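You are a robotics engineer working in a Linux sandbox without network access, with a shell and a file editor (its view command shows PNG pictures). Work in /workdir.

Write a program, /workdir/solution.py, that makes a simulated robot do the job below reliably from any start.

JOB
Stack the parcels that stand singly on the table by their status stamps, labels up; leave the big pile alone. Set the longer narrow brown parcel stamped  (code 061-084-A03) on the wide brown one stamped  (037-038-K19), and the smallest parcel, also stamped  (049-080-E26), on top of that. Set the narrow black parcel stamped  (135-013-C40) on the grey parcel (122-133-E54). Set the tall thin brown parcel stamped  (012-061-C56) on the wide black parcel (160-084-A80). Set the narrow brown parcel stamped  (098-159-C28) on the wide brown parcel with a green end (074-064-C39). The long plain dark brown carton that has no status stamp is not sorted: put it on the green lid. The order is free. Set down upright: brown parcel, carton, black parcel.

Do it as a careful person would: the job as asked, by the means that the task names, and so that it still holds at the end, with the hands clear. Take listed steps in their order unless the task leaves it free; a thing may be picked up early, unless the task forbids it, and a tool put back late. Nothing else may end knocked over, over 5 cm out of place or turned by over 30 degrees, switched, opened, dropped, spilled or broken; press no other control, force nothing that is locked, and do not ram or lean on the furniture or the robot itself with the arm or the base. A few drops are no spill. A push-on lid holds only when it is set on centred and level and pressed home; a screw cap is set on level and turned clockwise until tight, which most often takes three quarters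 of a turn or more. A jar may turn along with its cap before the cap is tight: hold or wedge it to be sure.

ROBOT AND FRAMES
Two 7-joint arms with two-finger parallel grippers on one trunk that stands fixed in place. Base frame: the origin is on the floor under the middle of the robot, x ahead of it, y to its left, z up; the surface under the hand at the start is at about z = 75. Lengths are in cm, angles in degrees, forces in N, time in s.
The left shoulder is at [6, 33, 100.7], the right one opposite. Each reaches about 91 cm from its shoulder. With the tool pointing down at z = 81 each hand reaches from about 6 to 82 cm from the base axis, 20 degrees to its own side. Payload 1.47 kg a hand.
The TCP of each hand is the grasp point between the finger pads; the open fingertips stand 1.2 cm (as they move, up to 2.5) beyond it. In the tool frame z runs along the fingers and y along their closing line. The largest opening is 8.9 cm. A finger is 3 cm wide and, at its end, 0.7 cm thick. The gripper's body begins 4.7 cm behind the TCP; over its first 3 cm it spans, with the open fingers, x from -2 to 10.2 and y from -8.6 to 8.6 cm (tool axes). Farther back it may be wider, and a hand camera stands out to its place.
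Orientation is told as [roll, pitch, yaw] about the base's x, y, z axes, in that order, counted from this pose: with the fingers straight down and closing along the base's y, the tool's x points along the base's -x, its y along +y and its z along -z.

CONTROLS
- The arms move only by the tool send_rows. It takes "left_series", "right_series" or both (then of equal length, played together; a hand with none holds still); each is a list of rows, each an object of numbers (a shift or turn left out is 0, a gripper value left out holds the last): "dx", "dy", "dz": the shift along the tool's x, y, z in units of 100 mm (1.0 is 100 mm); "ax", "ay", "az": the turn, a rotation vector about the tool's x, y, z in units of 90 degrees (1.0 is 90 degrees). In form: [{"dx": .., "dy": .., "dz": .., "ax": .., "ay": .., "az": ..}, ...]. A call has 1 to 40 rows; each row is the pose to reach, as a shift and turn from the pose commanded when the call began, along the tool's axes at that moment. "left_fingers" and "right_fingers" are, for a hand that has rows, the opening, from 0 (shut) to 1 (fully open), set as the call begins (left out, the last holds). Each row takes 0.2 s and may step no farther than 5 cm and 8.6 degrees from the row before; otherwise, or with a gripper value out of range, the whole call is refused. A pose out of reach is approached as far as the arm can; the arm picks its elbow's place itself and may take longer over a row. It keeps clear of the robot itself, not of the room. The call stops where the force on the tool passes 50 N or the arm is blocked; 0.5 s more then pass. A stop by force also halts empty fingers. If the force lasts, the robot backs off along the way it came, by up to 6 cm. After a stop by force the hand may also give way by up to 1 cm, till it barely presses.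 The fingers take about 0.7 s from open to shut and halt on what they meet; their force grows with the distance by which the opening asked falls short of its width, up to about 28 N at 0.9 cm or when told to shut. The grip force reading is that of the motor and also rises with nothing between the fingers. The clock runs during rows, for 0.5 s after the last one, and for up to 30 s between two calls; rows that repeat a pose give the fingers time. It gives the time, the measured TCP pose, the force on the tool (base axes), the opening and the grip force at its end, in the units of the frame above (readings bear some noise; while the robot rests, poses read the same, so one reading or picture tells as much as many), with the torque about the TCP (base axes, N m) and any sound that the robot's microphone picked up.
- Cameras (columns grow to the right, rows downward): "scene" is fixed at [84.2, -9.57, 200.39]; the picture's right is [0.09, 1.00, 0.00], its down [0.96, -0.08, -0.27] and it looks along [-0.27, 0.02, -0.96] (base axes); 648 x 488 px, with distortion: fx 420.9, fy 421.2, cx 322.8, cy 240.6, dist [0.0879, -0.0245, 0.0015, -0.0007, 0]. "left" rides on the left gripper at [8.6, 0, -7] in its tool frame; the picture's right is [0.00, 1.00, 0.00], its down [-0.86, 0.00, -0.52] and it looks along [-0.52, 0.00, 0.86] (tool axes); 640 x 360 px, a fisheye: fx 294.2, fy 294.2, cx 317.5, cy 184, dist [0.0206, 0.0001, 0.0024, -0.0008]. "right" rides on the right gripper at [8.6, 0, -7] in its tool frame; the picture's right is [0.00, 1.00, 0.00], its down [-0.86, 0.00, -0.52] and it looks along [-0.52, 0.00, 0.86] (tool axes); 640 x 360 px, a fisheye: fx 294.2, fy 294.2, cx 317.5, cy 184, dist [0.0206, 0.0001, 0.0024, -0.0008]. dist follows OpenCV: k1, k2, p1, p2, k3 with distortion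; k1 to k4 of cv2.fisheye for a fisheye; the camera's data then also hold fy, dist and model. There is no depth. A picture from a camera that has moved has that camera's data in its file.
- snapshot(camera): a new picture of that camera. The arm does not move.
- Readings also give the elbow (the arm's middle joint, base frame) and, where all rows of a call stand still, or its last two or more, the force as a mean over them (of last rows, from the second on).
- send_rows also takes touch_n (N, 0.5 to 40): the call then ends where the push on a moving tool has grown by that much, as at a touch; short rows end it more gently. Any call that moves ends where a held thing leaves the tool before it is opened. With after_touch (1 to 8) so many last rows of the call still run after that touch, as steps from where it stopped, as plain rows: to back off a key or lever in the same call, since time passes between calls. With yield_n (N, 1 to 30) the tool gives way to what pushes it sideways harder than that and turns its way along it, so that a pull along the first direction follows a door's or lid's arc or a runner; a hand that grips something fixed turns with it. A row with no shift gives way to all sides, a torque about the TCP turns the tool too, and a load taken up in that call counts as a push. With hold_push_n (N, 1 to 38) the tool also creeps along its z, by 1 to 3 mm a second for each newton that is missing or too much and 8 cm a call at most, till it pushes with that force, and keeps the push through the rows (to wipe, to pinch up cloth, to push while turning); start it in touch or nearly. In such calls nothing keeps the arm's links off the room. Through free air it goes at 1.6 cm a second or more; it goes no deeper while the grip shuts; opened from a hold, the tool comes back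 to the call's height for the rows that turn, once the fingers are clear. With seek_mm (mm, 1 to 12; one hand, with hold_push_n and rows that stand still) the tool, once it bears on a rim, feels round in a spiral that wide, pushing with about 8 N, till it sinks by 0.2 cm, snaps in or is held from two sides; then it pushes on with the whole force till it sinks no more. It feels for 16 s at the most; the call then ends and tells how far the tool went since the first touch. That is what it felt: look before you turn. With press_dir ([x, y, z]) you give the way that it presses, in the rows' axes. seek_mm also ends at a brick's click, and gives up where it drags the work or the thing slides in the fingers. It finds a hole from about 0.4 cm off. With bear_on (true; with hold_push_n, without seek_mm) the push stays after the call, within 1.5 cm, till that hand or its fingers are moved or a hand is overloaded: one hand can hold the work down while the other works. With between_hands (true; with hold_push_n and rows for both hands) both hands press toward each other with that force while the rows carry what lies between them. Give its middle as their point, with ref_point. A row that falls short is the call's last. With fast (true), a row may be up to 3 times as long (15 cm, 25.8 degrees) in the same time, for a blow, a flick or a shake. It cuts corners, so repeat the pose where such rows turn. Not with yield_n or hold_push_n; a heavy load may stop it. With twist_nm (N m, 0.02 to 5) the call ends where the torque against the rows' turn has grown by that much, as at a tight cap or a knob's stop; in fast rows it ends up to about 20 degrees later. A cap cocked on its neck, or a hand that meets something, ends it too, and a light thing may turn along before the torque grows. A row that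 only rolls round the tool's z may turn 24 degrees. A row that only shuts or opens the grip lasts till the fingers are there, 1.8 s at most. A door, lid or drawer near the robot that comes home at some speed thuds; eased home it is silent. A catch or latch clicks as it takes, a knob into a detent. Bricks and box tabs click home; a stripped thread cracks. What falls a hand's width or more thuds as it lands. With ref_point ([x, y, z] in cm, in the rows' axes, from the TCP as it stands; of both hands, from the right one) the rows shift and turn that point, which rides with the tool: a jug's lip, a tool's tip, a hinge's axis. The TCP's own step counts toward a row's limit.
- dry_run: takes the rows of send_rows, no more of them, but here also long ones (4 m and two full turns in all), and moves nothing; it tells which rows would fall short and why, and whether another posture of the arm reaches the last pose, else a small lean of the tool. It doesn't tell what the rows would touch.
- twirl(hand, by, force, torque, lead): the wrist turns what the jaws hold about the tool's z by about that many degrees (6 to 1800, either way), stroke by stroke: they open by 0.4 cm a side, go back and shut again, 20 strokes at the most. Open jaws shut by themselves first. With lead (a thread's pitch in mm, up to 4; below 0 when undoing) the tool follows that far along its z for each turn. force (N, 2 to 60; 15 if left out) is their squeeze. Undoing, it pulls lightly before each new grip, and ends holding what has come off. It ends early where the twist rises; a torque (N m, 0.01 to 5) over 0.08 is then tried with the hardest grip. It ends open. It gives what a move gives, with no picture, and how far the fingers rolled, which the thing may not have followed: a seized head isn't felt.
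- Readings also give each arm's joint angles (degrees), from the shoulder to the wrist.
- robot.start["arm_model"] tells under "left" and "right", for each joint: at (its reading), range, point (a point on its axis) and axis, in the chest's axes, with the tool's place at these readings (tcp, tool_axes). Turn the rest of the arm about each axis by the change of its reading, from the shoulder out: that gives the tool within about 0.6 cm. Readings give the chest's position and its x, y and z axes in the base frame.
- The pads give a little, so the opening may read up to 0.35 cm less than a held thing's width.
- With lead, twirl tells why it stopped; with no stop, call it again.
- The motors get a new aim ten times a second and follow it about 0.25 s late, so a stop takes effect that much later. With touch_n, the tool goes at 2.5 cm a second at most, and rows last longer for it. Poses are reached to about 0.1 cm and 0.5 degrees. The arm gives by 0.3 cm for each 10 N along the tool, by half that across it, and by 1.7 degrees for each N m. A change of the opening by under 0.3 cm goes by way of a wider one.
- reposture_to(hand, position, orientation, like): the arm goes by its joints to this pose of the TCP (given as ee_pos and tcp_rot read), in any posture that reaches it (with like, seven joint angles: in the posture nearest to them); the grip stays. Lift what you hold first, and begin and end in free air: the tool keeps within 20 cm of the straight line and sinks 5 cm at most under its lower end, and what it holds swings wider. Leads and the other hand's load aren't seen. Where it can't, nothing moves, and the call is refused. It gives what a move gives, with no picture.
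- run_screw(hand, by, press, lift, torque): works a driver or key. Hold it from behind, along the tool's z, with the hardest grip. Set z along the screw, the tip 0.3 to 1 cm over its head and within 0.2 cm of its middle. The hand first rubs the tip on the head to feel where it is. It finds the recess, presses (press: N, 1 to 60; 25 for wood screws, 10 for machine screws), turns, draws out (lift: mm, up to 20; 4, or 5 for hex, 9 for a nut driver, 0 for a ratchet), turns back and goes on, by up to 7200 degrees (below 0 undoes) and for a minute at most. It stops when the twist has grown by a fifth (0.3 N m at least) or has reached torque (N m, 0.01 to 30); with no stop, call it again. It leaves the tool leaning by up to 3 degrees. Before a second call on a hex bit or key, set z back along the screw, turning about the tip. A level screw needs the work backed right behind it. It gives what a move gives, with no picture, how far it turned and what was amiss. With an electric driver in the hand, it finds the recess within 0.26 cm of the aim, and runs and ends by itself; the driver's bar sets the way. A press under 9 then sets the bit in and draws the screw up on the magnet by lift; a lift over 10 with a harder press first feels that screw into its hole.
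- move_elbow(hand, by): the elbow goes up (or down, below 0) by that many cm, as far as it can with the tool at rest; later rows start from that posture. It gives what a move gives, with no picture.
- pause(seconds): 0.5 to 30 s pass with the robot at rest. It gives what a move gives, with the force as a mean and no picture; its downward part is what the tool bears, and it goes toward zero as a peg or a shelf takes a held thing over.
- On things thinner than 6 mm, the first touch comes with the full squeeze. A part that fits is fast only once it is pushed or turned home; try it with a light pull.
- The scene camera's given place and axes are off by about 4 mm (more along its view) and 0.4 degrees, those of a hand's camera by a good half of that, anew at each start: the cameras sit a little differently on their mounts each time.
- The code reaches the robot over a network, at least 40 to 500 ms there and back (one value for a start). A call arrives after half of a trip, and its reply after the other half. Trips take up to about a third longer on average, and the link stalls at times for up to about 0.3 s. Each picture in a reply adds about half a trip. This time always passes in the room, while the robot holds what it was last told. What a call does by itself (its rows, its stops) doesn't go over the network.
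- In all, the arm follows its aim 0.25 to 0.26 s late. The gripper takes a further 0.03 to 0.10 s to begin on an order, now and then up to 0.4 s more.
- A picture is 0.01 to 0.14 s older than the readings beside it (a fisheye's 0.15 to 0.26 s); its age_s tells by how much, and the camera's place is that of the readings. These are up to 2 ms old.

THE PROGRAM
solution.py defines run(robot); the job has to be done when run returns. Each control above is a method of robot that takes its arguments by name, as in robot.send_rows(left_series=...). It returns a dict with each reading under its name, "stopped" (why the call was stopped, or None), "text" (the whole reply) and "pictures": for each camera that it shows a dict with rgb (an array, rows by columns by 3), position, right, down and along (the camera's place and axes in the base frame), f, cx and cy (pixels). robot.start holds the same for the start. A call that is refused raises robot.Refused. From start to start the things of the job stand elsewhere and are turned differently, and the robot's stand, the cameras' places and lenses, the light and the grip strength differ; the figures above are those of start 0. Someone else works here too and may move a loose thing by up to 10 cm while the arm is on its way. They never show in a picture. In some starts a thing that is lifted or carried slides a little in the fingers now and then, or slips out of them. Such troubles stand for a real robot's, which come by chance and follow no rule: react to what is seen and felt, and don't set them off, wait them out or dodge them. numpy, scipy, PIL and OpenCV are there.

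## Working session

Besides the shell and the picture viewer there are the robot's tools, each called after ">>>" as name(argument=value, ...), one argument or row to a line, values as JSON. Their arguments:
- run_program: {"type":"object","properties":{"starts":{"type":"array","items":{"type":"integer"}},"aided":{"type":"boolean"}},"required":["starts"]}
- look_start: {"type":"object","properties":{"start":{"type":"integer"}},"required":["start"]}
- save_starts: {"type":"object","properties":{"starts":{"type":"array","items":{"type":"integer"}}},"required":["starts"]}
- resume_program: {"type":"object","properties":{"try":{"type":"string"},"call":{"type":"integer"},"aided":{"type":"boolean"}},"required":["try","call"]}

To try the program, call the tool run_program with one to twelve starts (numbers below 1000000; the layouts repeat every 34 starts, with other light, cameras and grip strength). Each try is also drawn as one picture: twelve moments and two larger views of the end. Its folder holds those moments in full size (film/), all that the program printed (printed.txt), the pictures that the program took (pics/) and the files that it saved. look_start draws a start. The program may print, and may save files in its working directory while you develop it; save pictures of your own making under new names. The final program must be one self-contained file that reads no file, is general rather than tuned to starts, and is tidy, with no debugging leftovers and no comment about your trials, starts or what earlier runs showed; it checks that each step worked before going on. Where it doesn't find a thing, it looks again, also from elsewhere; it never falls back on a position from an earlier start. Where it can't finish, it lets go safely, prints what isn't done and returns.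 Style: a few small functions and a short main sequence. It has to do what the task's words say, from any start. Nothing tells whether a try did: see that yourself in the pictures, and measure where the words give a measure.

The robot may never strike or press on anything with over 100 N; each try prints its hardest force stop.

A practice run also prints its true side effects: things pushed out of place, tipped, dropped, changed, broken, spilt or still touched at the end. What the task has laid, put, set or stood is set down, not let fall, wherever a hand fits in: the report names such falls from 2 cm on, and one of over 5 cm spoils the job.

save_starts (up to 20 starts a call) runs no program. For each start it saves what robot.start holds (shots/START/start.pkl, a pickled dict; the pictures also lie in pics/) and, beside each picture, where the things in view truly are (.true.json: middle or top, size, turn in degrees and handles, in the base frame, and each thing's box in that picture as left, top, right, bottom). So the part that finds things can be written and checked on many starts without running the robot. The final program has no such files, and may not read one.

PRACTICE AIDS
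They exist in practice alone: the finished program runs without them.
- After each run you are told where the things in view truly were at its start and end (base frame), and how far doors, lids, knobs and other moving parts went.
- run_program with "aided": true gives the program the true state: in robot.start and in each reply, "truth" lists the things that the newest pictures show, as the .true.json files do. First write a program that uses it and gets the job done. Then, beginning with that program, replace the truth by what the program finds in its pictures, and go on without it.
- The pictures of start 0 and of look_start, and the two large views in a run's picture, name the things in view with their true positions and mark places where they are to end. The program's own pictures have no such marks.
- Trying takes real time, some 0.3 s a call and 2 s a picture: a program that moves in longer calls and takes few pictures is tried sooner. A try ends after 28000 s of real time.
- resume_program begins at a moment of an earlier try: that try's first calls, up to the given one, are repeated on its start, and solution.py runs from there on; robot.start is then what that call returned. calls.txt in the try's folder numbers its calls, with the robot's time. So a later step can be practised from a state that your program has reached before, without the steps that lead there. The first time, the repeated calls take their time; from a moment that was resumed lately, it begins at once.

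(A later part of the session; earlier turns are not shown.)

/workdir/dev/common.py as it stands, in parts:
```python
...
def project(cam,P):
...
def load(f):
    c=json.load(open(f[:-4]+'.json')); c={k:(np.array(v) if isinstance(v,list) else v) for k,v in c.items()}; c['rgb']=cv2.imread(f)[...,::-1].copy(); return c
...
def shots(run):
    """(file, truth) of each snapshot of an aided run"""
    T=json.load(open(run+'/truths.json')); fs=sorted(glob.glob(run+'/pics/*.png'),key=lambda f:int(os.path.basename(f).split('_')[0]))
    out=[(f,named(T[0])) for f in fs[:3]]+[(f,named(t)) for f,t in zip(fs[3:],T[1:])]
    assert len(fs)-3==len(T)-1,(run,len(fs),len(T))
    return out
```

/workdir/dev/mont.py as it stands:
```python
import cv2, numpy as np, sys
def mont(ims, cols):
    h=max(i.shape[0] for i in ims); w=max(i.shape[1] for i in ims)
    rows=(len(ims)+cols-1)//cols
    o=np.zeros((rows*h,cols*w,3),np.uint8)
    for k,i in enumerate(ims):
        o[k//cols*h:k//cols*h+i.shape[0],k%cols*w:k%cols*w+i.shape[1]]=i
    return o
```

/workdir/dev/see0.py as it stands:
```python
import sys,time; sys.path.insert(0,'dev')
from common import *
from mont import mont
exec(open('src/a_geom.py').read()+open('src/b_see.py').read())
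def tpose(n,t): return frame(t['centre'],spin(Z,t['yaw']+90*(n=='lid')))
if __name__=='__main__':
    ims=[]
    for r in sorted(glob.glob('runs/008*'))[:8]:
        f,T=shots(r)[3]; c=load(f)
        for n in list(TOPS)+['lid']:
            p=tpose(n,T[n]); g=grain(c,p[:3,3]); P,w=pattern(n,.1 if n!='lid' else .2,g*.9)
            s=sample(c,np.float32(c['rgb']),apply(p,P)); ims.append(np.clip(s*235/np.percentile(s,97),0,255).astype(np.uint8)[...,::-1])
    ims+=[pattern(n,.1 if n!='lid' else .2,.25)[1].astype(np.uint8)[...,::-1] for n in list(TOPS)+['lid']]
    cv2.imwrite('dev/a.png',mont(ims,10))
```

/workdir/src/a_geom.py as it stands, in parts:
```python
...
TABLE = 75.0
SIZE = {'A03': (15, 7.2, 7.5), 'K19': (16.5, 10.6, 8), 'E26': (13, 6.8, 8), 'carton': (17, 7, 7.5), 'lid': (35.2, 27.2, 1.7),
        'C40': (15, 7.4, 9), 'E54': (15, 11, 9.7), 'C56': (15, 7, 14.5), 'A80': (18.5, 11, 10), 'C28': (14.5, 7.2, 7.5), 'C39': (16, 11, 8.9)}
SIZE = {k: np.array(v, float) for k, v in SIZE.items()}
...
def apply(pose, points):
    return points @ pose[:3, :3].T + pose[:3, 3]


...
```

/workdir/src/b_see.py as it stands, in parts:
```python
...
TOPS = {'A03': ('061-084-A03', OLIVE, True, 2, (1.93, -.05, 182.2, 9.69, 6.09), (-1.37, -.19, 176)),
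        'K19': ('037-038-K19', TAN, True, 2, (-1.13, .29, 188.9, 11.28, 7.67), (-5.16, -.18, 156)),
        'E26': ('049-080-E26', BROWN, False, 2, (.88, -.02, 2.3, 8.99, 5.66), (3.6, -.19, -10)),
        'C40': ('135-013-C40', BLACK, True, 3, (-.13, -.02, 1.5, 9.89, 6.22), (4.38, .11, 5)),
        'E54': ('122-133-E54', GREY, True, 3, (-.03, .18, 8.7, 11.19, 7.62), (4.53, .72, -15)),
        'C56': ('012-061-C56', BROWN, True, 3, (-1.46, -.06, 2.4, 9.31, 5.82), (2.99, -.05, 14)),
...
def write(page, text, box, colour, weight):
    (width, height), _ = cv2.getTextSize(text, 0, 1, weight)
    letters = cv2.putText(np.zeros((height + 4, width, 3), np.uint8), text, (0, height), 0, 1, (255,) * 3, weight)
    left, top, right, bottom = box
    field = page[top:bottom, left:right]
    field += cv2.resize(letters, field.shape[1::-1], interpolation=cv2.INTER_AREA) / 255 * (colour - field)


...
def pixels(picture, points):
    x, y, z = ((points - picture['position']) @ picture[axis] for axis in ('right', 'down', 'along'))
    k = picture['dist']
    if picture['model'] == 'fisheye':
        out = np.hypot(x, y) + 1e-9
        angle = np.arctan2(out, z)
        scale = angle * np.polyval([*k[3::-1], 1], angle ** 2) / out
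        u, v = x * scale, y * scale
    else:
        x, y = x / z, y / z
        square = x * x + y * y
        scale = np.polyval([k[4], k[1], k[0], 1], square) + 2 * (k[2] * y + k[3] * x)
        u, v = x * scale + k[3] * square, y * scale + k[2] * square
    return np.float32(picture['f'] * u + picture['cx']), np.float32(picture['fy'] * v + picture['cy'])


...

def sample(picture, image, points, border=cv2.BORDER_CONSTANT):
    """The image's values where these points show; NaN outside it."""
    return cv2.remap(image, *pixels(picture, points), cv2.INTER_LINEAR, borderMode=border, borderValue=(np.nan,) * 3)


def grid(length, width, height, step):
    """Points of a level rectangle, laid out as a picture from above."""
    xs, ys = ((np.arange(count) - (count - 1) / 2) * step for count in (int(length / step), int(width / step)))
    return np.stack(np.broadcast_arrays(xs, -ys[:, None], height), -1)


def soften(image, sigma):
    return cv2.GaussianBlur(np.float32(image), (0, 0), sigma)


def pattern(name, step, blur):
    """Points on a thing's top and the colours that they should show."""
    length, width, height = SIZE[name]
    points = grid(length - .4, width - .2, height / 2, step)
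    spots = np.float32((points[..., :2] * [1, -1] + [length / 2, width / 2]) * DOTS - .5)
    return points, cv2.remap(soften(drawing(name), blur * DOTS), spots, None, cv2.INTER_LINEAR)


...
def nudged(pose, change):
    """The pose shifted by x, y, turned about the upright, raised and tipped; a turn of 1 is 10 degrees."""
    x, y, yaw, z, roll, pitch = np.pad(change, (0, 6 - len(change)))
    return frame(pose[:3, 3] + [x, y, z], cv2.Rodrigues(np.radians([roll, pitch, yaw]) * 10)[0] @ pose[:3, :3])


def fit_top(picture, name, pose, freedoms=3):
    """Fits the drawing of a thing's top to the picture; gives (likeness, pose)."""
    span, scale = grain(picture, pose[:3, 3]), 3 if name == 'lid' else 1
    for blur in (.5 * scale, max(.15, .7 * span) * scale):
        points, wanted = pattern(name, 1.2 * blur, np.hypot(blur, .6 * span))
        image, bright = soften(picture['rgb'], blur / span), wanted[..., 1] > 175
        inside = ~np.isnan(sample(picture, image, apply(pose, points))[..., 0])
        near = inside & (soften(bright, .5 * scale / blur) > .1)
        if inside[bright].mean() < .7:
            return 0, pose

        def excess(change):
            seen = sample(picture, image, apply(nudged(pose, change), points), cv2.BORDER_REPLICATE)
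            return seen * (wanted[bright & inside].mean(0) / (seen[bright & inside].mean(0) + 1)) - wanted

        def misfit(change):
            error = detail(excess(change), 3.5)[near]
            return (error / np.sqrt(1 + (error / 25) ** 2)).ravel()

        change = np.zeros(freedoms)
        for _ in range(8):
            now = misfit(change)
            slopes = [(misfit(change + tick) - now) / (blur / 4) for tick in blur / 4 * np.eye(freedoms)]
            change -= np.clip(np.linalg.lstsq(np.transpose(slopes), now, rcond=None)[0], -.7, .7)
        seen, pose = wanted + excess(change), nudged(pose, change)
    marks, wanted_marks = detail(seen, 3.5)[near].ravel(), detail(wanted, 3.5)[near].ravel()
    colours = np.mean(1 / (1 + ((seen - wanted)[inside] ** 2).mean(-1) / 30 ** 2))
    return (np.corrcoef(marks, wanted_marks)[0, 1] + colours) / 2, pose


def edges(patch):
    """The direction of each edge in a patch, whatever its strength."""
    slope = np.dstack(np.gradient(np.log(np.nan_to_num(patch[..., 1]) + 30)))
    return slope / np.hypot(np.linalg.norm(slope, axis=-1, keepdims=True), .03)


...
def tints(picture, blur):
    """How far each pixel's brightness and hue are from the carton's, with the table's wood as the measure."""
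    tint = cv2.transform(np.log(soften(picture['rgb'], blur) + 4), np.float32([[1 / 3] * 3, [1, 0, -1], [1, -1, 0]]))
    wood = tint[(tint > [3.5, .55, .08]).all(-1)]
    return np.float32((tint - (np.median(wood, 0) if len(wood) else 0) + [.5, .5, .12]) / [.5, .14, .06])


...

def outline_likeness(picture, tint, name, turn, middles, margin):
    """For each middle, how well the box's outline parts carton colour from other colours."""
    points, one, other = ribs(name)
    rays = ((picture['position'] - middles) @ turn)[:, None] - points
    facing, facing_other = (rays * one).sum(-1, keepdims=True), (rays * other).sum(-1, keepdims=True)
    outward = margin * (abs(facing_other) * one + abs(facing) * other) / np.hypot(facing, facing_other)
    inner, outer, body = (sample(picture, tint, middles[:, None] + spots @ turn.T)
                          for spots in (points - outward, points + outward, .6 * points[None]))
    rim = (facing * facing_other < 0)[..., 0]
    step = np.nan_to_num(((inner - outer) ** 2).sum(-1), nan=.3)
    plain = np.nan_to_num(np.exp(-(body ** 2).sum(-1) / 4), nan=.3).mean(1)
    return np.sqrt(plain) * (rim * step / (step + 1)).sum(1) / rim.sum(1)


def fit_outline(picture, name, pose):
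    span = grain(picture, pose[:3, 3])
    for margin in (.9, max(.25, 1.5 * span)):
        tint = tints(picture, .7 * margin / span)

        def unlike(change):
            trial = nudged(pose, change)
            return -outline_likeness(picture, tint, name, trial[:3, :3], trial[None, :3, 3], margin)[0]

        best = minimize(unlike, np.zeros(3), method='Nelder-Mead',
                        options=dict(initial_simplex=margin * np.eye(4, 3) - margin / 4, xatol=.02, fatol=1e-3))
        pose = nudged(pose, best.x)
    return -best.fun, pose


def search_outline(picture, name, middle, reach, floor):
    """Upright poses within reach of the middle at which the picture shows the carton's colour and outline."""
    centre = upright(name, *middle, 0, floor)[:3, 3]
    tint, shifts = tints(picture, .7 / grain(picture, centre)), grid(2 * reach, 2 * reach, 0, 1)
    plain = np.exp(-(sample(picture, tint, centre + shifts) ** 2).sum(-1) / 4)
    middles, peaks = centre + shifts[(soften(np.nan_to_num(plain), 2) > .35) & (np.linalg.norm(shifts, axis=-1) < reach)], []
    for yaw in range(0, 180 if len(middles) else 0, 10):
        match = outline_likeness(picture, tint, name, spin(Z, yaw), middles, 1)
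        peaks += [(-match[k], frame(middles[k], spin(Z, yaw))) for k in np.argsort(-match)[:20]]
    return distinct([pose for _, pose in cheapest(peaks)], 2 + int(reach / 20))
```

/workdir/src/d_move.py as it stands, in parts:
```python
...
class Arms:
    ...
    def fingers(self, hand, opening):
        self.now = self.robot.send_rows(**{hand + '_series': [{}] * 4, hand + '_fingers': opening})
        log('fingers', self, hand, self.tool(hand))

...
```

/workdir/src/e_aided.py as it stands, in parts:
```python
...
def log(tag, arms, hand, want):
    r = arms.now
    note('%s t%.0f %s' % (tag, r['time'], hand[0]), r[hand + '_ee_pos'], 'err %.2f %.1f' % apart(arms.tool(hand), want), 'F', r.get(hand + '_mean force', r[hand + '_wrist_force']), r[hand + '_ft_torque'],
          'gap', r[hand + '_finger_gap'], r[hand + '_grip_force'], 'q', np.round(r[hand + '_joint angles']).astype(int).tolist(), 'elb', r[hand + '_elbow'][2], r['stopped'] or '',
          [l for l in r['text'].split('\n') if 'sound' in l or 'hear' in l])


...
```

```bash
cd /workdir && cat > dev/see8.py <<'EOF'
from see0 import *
n='carton'; ims=[]
def show(c,R):
    im=np.clip(c['rgb'][...,::-1]*1.4,0,255).astype(np.uint8); t=tints(c,1); pl=np.uint8(255*np.exp(-(t**2).sum(-1)/4))
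    for l,q in R:
        uv=project(c,apply(q,SIZE[n]*np.array([[1,1,1],[1,-1,1],[-1,-1,1],[-1,1,1]])/2)).astype(np.int32); cv2.polylines(im,[uv],True,(0,0,255)); cv2.putText(im,'%.0f'%(l*100),tuple(uv[0]),0,.5,(0,255,255))
    ims.extend([cv2.resize(x,None,fx=.75,fy=.75,interpolation=cv2.INTER_AREA) for x in (im,np.dstack([pl]*3))])
for r in ('008_start37','007_start5','007_start1','008_start40'):
    f,T=shots('runs/'+r)[3]; c=load(f); show(c,[fit_outline(c,n,q) for q in search_outline(c,n,(60,-5),70,TABLE)])
k=0
for f,T in shots('runs/008_start39'):
    if 'scene' in f or n not in T: continue
    c=load(f); t=T[n]; d=np.array(c['position'])-t['centre']
    if np.hypot(*d[:2])<14 and 10<d[2]<26 and k<4: k+=1; show(c,[fit_outline(c,n,tpose(n,t))])
cv2.imwrite('dev/a.png',mont(ims,4))
EOF
python dev/see8.py
```

```text
(no output)
```

View /workdir/dev/a.png

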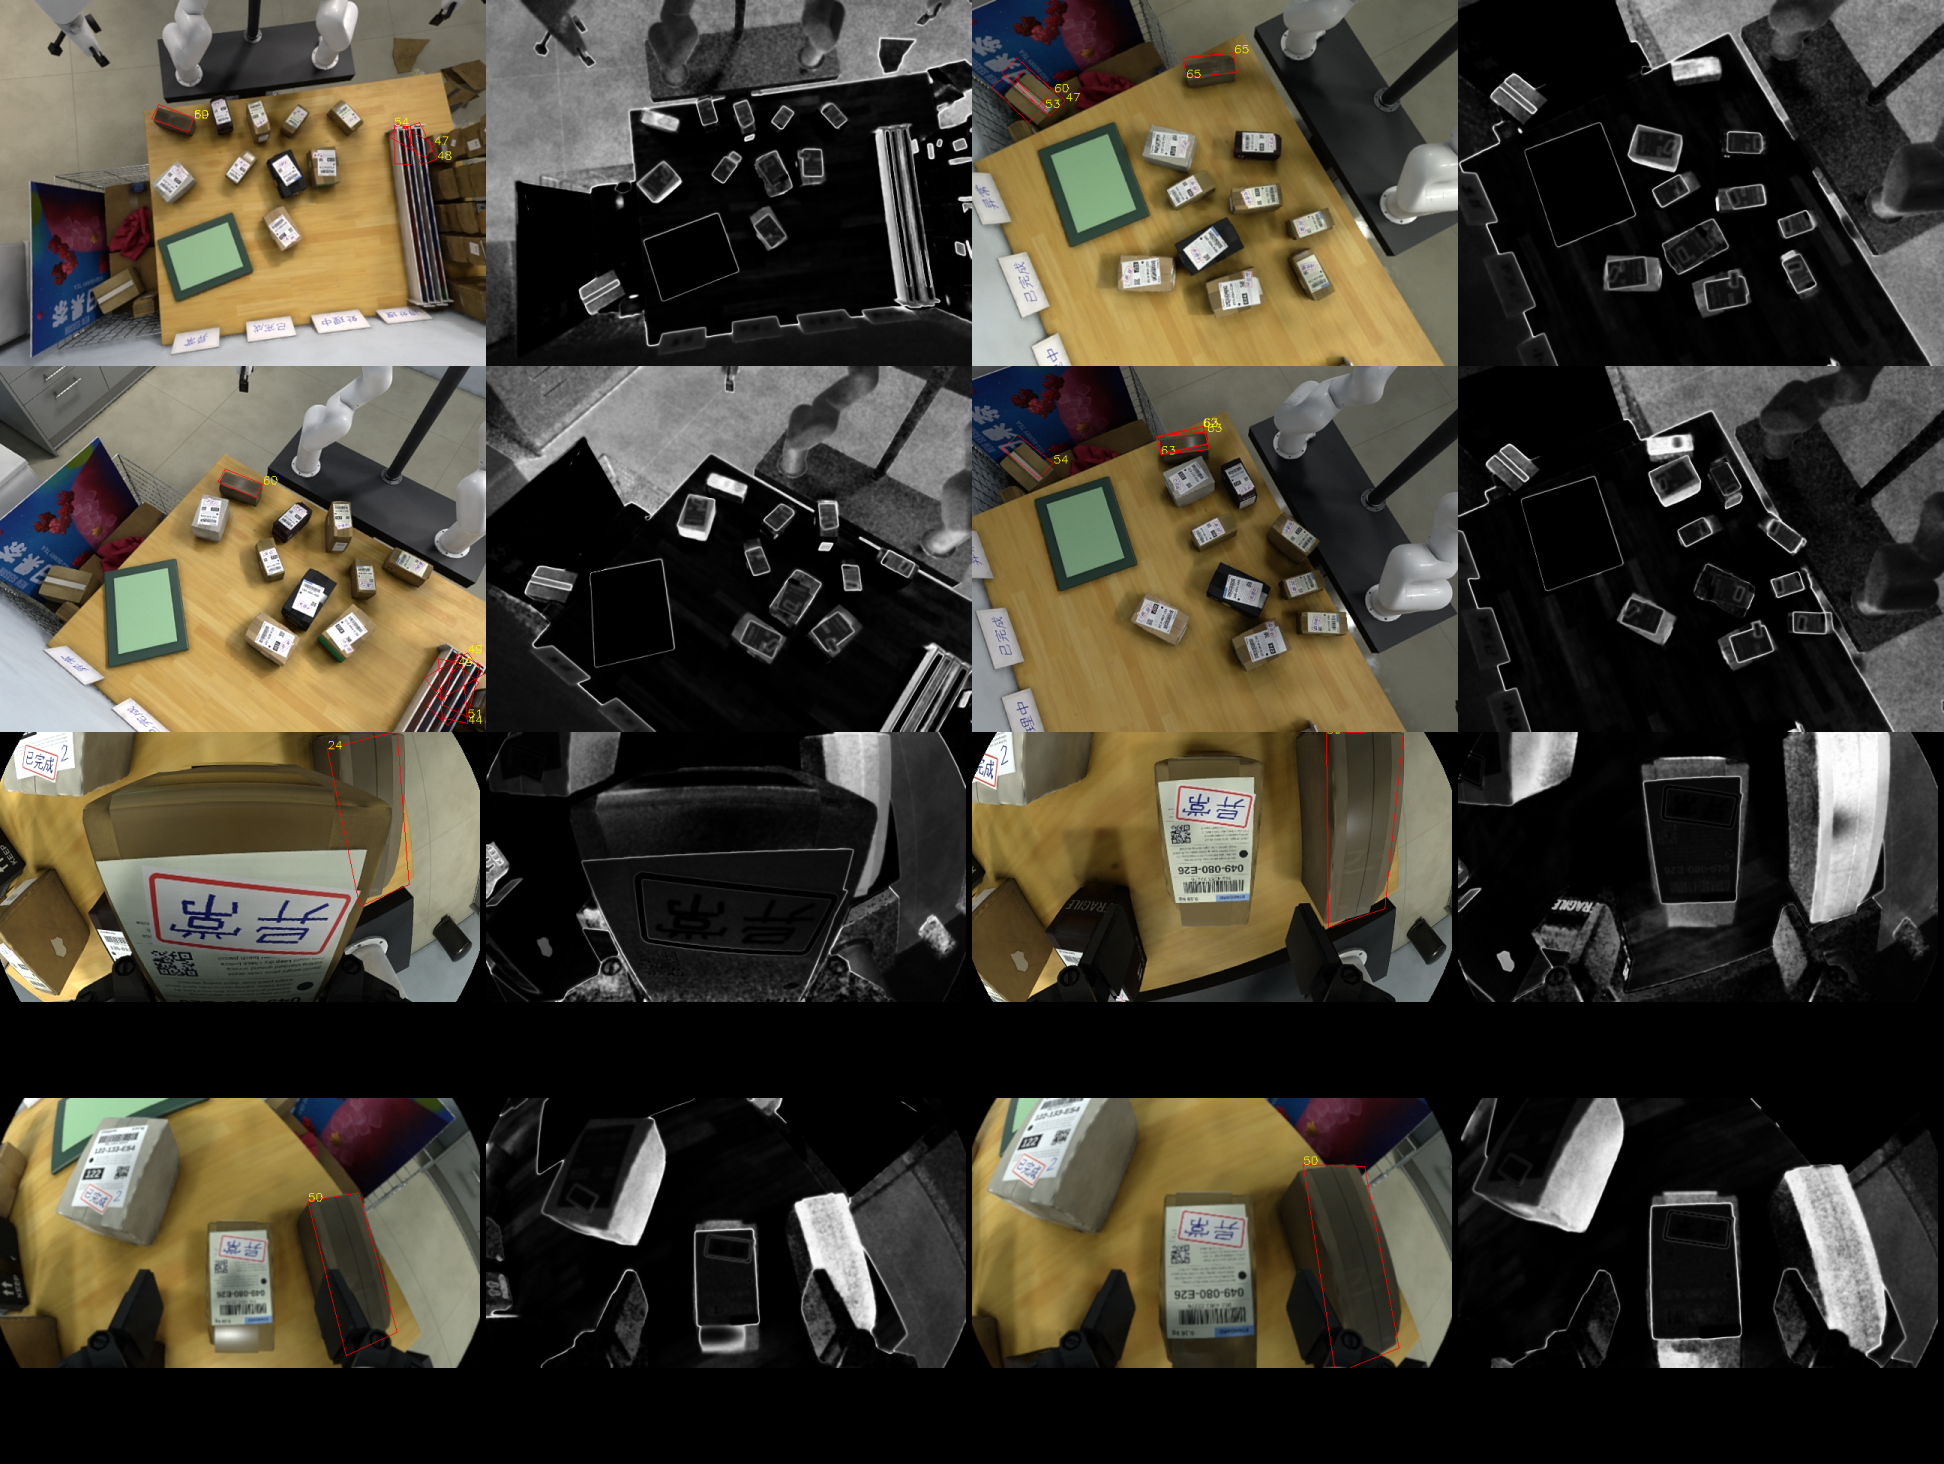

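```bash
cd /workdir && python - <<'EOF'
s=open('src/b_see.py').read()
a=s.index('def sample('); b=s.index('def grid(')
s=s[:a]+'''def shows(picture, points):
    """Which points lie in the picture and, in a hand's camera, off its dark rim and its fingers."""
    u, v = pixels(picture, points)
    height, width = picture['rgb'].shape[:2]
    inside = (u > 2) & (v > 2) & (u < width - 3) & (v < height - 3)
    if picture['model'] != 'fisheye':
        return inside
    aside, below = abs(u - picture['cx']) / picture['f'], (v - picture['cy']) / picture['f']
    return inside & (np.hypot(aside, below) < 1.05) & ((aside < .33) | (below < .13))


def sample(picture, image, points):
    return cv2.remap(image, *pixels(picture, points), cv2.INTER_LINEAR, borderMode=cv2.BORDER_REPLICATE)


'''+s[b:]
s=s.replace("inside = ~np.isnan(sample(picture, image, apply(pose, points))[..., 0])","inside = shows(picture, apply(pose, points))").replace(", cv2.BORDER_REPLICATE)\n            return",")\n            return")
s=s.replace("def fit_top(picture, name, pose, freedoms=3):","def fit_top(picture, name, pose, freedoms=3, share=.7):").replace("inside[bright].mean() < .7","inside[bright].mean() < share")
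s=s.replace("np.log(np.nan_to_num(patch[..., 1]) + 30)","np.log(patch[..., 1] + 30)")
a=s.index("    inner, outer, body = "); b=s.index("def fit_outline")
s=s[:a]+'''    inner, outer, top = (middles[:, None] + spots @ turn.T for spots in (points - outward, points + outward, cover(name)[None]))
    rim = (facing * facing_other < 0)[..., 0]
    step = ((sample(picture, tint, inner) - sample(picture, tint, outer)) ** 2).sum(-1)
    parting = np.where(shows(picture, outer), step / (step + 1), .6)
    return plain(sample(picture, tint, top)).mean(1) * (rim * parting).sum(1) / rim.sum(1)


'''+s[b:]
s=s.replace("def outline_likeness",'''def plain(tint):
    return np.exp(-(tint ** 2).sum(-1) / 6)


def cover(name):
    length, width, height = SIZE[name]
    return grid(length, width, height / 2, 1.7).reshape(-1, 3)


def outline_likeness''')
s=s.replace("""    plain = np.exp(-(sample(picture, tint, centre + shifts) ** 2).sum(-1) / 4)
    middles, peaks = centre + shifts[(soften(np.nan_to_num(plain), 2) > .35) & (np.linalg.norm(shifts, axis=-1) < reach)], []""","""    tops = centre + shifts + SIZE[name] * Z / 2
    likely = soften(plain(sample(picture, tint, tops)) * shows(picture, tops), 2) > .45
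    middles, peaks = centre + shifts[likely & (np.linalg.norm(shifts, axis=-1) < reach)], []""")
s=s.replace("    return -best.fun, pose","    return -best.fun * (shows(picture, apply(pose, cover(name))).mean() > .8), pose")
open('src/b_see.py','w').write(s)
EOF
export OMP_NUM_THREADS=1; python dev/see7.py 0 > /tmp/o0 & python dev/see7.py 1 > /tmp/o1; wait; cat /tmp/o0 /tmp/o1 | sed 's/ h[0-9]*L\?  0([^)]*)/ -/g'
cat > dev/see9.py <<'EOF'
from see0 import *
cv2.setNumThreads(1)
rng=np.random.default_rng(0); out=[]
for r in sorted(glob.glob('runs/00[78]*'))[int(sys.argv[1])::2]:
    for f,T in shots(r):
        if 'scene' in f: continue
        c=load(f)
        for n in TOPS:
            if n not in T or T[n]['tilt']>1: continue
            t=T[n]; p=tpose(n,t); top=p[:3,3]+SIZE[n]*Z/2; d=c['position']-top
            if any(o is not t and np.hypot(*(np.array(o['centre'][:2])-t['centre'][:2]))<11 and o['foot_top_z'][0]>t['foot_top_z'][0]+3 for o in T.values()): continue
            if d[2]<1 or np.linalg.norm(d)>70 or (np.linalg.norm(d)>26 and rng.random()>.2): continue
            q0=nudged(p,rng.normal(size=3)*[.5,.5,.2]); l,q=fit_top(c,n,q0,3,.25)
            if l==0: continue
            P,w=pattern(n,.3,.3); vis=shows(c,apply(p,P))[w[...,1]>175].mean()
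            l6,q6=fit_top(c,n,q,6,.25) if np.linalg.norm(d)<26 else (0,q)
            out.append((f,n,d,vis,l,np.linalg.inv(p)@q,l6,np.linalg.inv(p)@q6,c['along']))
pickle.dump(out,open('/tmp/h%s.pkl'%sys.argv[1],'wb'))
EOF
time (python dev/see9.py 0 & python dev/see9.py 1; wait)
cat > dev/see10.py <<'EOF'
from see0 import *
D=pickle.load(open('/tmp/h0.pkl','rb'))+pickle.load(open('/tmp/h1.pkl','rb'))
e=lambda q:np.r_[q[:3,3],Rotation.from_matrix(q[:3,:3]).as_rotvec(degrees=True)]
np.set_printoptions(precision=2,suppress=True,linewidth=170)
for lo,hi in((0,12),(12,18),(18,26),(26,45),(45,70)):
  for v0,v1 in((.25,.7),(.7,1.1)):
   for steep in (1,0):
    S=[x for x in D if lo<np.linalg.norm(x[2])<=hi and v0<=x[3]<v1 and (x[2][2]/np.linalg.norm(x[2])>.6)==steep]
    if len(S)<5: continue
    G=[x for x in S if x[4]>.7]
    if not G: print(lo,hi,v0,steep,len(S),'none good'); continue
    E=np.array([e(x[5]) for x in G]); E6=np.array([e(x[7]) for x in G])
    print(lo,hi,'vis',v0,'steep',steep,len(S),'l',np.percentile([x[4] for x in S],[2,10,50]),'err90',np.percentile(abs(E[:,[0,1,5]]),90,axis=0),'max',abs(E[:,[0,1,5]]).max(0),'6dof90',np.percentile(abs(E6),90,axis=0) if hi<27 else '')
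for n in TOPS:
    G=[x for x in D if x[1]==n and x[4]>.75 and 12<np.linalg.norm(x[2])<40 and x[3]>.7 and x[2][2]/np.linalg.norm(x[2])>.7]; H=[x for x in G if x[6]]
    print(n,len(G),np.median([x[4] for x in G]).round(2),np.median([e(x[5]) for x in G],0)[[0,1,5]],len(H),np.median([e(x[7]) for x in H],0) if H else '')
EOF
python dev/see10.py
```

```text
t1 64/47 [ 1.2 -0.2  1.1] [56. 49.] 3s | h24 81(-0.0 0.1 1) - - - h21L 88(-0.1 0.1 -1)
13 65/40 [-0.6  0.5 -0.9] [ 96. -52.] 2s | h17 71(-0.2 0.2 -3) h13 63(-0.1 0.0 -1) h15 74(0.0 0.1 -2) h23 77(0.0 0.1 -1) h18 75(0.1 0.1 -0) - - h20L 85(0.2 0.0 0)
t3 70/47 [ 0.6  0.7 -2.9] [56. 53.] 2s | h24 71(0.0 -0.1 -1) h18 67(-0.1 -0.1 0) - - h23 78(0.1 -0.0 0) h18 71(-0.0 -0.1 0) - - h20L 85(0.2 0.1 -0)
t6 67/46 [ 0.4  0.2 -2.6] [56. 54.] 2s | h19 82(0.2 0.0 -1) h13 76(0.3 0.0 -0) h15 76(0.4 -0.1 -1) h23 75(0.2 -0.1 0) - - - h20L 84(-0.1 -0.0 -1)
34 78/ 0 [-0.   0.4  0.2] [ 28. -36.] 1s | h22 73(-0.0 -0.3 1) h17 69(-0.2 -0.2 0) h20L 88(-0.1 -0.2 0)
36 73/49 [1.1 0.5 1. ] [56. 54.] 1s | h20 81(0.2 0.1 0) h16 79(0.2 0.2 1) h19L 82(0.1 0.2 -0)
38 67/48 [ 1.4  0.  -0.4] [56. 50.] 2s | h20 79(-0.1 0.4 -3) h16 76(-0.0 0.2 -1) h19L 85(-0.1 0.2 -0)
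40 65/42 [-0.1  0.5  0. ] [ 94. -62.] 1s | h19 81(0.2 0.1 -1) h12 76(0.4 0.1 -0) h15 77(0.5 -0.0 -1) h23 76(0.2 0.0 1) - h23 77(0.2 0.1 1) - h20L 84(0.0 0.1 -0)
42 84/45 [-1.   0.2  0.1] [ 23. -32.] 2s | h22 84(0.2 0.1 -0) h17 82(0.2 0.0 -0) h20L 85(0.3 0.2 -0)
44 77/50 [-1.4 -0.7  0.9] [ 23. -28.] 2s | h22 84(-0.1 0.0 -1) h17 79(-0.2 -0.0 0) h20L 80(0.1 -0.1 -0)
11 70/41 [-0.1 -0.4  1.8] [55. 49.] 2s | h23 81(0.1 -0.1 -0) h18 76(-0.0 -0.1 -0) - - h20L 81(-0.1 -0.0 -1)
t2 71/ 0 [-0.5 -0.4  3. ] [ 96. -63.] 2s | h20 70(-0.2 0.1 -0) h16 66(-0.1 0.1 1) h19L 81(0.1 0.1 -0)
t5 63/42 [-0.7  0.5 -0.8] [ 94. -53.] 1s | h18 73(0.2 -0.0 -0) h14 69(-0.0 -0.1 0) h17 66(0.1 -0.1 -0) h23 80(0.3 -0.0 -1) h18 75(0.1 -0.1 -0) - - h20L 82(0.2 0.0 -1)
t9 68/53 [-0.   1.6 -1.3] [56. 35.] 2s | h24 86(-0.1 -0.1 -0) h18 82(0.1 -0.1 1) - - h21L 88(0.0 -0.1 -1)
35 70/51 [-0.8  0.3 -0.5] [55. 48.] 2s | h25 81(-0.6 -0.2 1) - h21L 85(-0.4 0.1 0)
37 56/45 [ 0.9  0.3 -2.7] [55. 54.] 2s | h24 73(-0.0 0.2 -0) h18 63(1.4 0.2 1) h21L 85(-0.1 -0.0 -1)
39 75/ 0 [-0.6  1.   0.2] [101. -59.] 1s | - - - - - h18 81(0.1 0.1 0) h14 76(0.0 0.0 0) h17 71(-0.0 0.0 -0) h23 84(0.2 -0.0 -0) h18 80(0.2 -0.1 1) h23 83(0.1 -0.1 0) h18 79(0.2 -0.1 0) h20L 84(0.2 0.1 -0)
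41 70/32 [-0.1 -0.5 -3.3] [54. 56.] 2s | h22 77(-0.3 0.2 -1) h17 73(-0.3 0.2 -1) h20L 84(-0.2 0.1 -0)
43 62/37 [ 0.6 -0.4 -1.7] [56. 35.] 1s | h24 84(-0.2 0.1 -1) h18 78(-0.1 0.1 -0) h21L 86(-0.2 0.0 -1)
45 59/41 [ 1.5 -0.5 -6. ] [ 96. -62.] 1s | h23 83(0.1 -0.2 0) h18 80(-0.0 -0.2 0) h20L 83(0.1 -0.2 -0)
0 12 0.25 1 40 none good
0 12 0.25 0 69 none good
0 12 vis 0.7 steep 1 105 l [0.08 0.21 0.47] err90 [0.06 0.37 2.11] max [0.06 0.37 2.11] 6dof90 [ 2.32  3.63  1.75 47.09 47.37  2.75]
0 12 0.7 0 16 none good
12 18 vis 0.25 steep 1 13 l [0.22 0.25 0.77] err90 [0.32 0.54 0.86] max [0.36 0.66 1.68] 6dof90 [ 4.58  5.31  4.41 58.9  49.32 19.43]
12 18 vis 0.7 steep 1 293 l [0.3  0.6  0.76] err90 [0.39 0.25 1.2 ] max [0.98 0.44 2.36] 6dof90 [ 3.16  4.    3.74 53.44 31.62  7.65]
12 18 vis 0.7 steep 0 14 l [0.17 0.18 0.63] err90 [0.24 0.23 1.97] max [0.28 0.29 2.23] 6dof90 [ 3.06  1.77  1.62 27.58 13.75  9.51]
18 26 vis 0.25 steep 1 26 l [0.3  0.65 0.81] err90 [0.56 0.61 2.38] max [0.66 0.75 5.26] 6dof90 [ 6.32  5.87  5.6  35.81 29.4  17.45]
18 26 vis 0.25 steep 0 27 l [0.36 0.75 0.84] err90 [0.59 0.57 1.07] max [1.06 0.71 2.94] 6dof90 [ 4.17  4.71  2.59 20.98 18.08  7.82]
18 26 vis 0.7 steep 1 186 l [0.1  0.65 0.81] err90 [0.34 0.31 0.91] max [0.62 0.79 1.76] 6dof90 [ 3.11  3.68  3.34 49.22 31.54  6.28]
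18 26 vis 0.7 steep 0 27 l [0.61 0.77 0.85] err90 [0.4  0.43 0.75] max [0.53 0.58 1.1 ] 6dof90 [ 3.04  2.69  2.34 14.92 15.15  3.7 ]
26 45 vis 0.25 steep 1 8 l [0.24 0.34 0.86] err90 [0.38 0.44 0.68] max [0.47 0.53 0.82] 6dof90 
26 45 vis 0.25 steep 0 9 l [0.26 0.68 0.86] err90 [0.42 0.25 0.8 ] max [0.53 0.3  1.16] 6dof90 
26 45 vis 0.7 steep 1 45 l [0.22 0.78 0.86] err90 [0.37 0.43 0.82] max [0.64 0.62 1.11] 6dof90 
26 45 vis 0.7 steep 0 19 l [0.21 0.23 0.83] err90 [0.4  0.58 0.79] max [0.44 0.75 1.  ] 6dof90 
45 70 vis 0.25 steep 0 10 l [0.44 0.53 0.86] err90 [0.49 0.55 0.78] max [0.8  0.58 0.82] 6dof90 
45 70 vis 0.7 steep 1 37 l [0.8  0.82 0.87] err90 [0.38 0.44 0.55] max [0.46 0.51 1.04] 6dof90 
45 70 vis 0.7 steep 0 22 l [0.22 0.24 0.81] err90 [0.56 0.89 0.43] max [0.88 1.31 1.12] 6dof90 
A03 58 0.82 [-0.06  0.09  0.2 ] 58 [  1.09   2.69   2.    40.86 -10.19  -0.43]
real	1m25.911s
user	2m28.763s
sys	0m8.988s
numpy/_core/fromnumeric.py:3860: RuntimeWarning: Mean of empty slice.
  return _methods._mean(a, axis=axis, dtype=dtype,
numpy/_core/_methods.py:144: RuntimeWarning: invalid value encountered in scalar divide
  ret = ret.dtype.type(ret / rcount)
Traceback (most recent call last):
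  File "/workdir/dev/see10.py", line 16, in <module>
    print(n,len(G),np.median([x[4] for x in G]).round(2),np.median([e(x[5]) for x in G],0)[[0,1,5]],len(H),np.median([e(x[7]) for x in H],0) if H else '')
                                                         ~~~~~~~~~~~~~~~~~~~~~~~~~~~~~~~~~^^^^^^^^^
IndexError: invalid index to scalar variable.
```

```bash
cd /workdir && cat > dev/see11.py <<'EOF'
from see0 import *
D=pickle.load(open('/tmp/h0.pkl','rb'))+pickle.load(open('/tmp/h1.pkl','rb'))
S=sorted([x for x in D if 12<np.linalg.norm(x[2])<26 and x[3]>.7],key=lambda x:x[4]); ims=[]
for x in S[:100:5]:
    c=load(x[0]); T=dict(shots(x[0].split('/pics')[0]))[x[0]]; n=x[1]; q=tpose(n,T[n])@x[5]
    im=c['rgb'][...,::-1].copy(); uv=project(c,apply(q,SIZE[n]*np.array([[1,1,1],[1,-1,1],[-1,-1,1],[-1,1,1]])/2)).astype(np.int32); cv2.polylines(im,[uv],True,(0,0,255))
    cv2.putText(im,'%s %.2f d%.0f'%(n,x[4],np.linalg.norm(x[2])),(60,30),0,.9,(0,255,255),2); ims.append(cv2.resize(im,None,fx=.6,fy=.6,interpolation=cv2.INTER_AREA))
cv2.imwrite('dev/a.png',mont(ims,5))
EOF
python dev/see11.py
```

```text
(no output)
```

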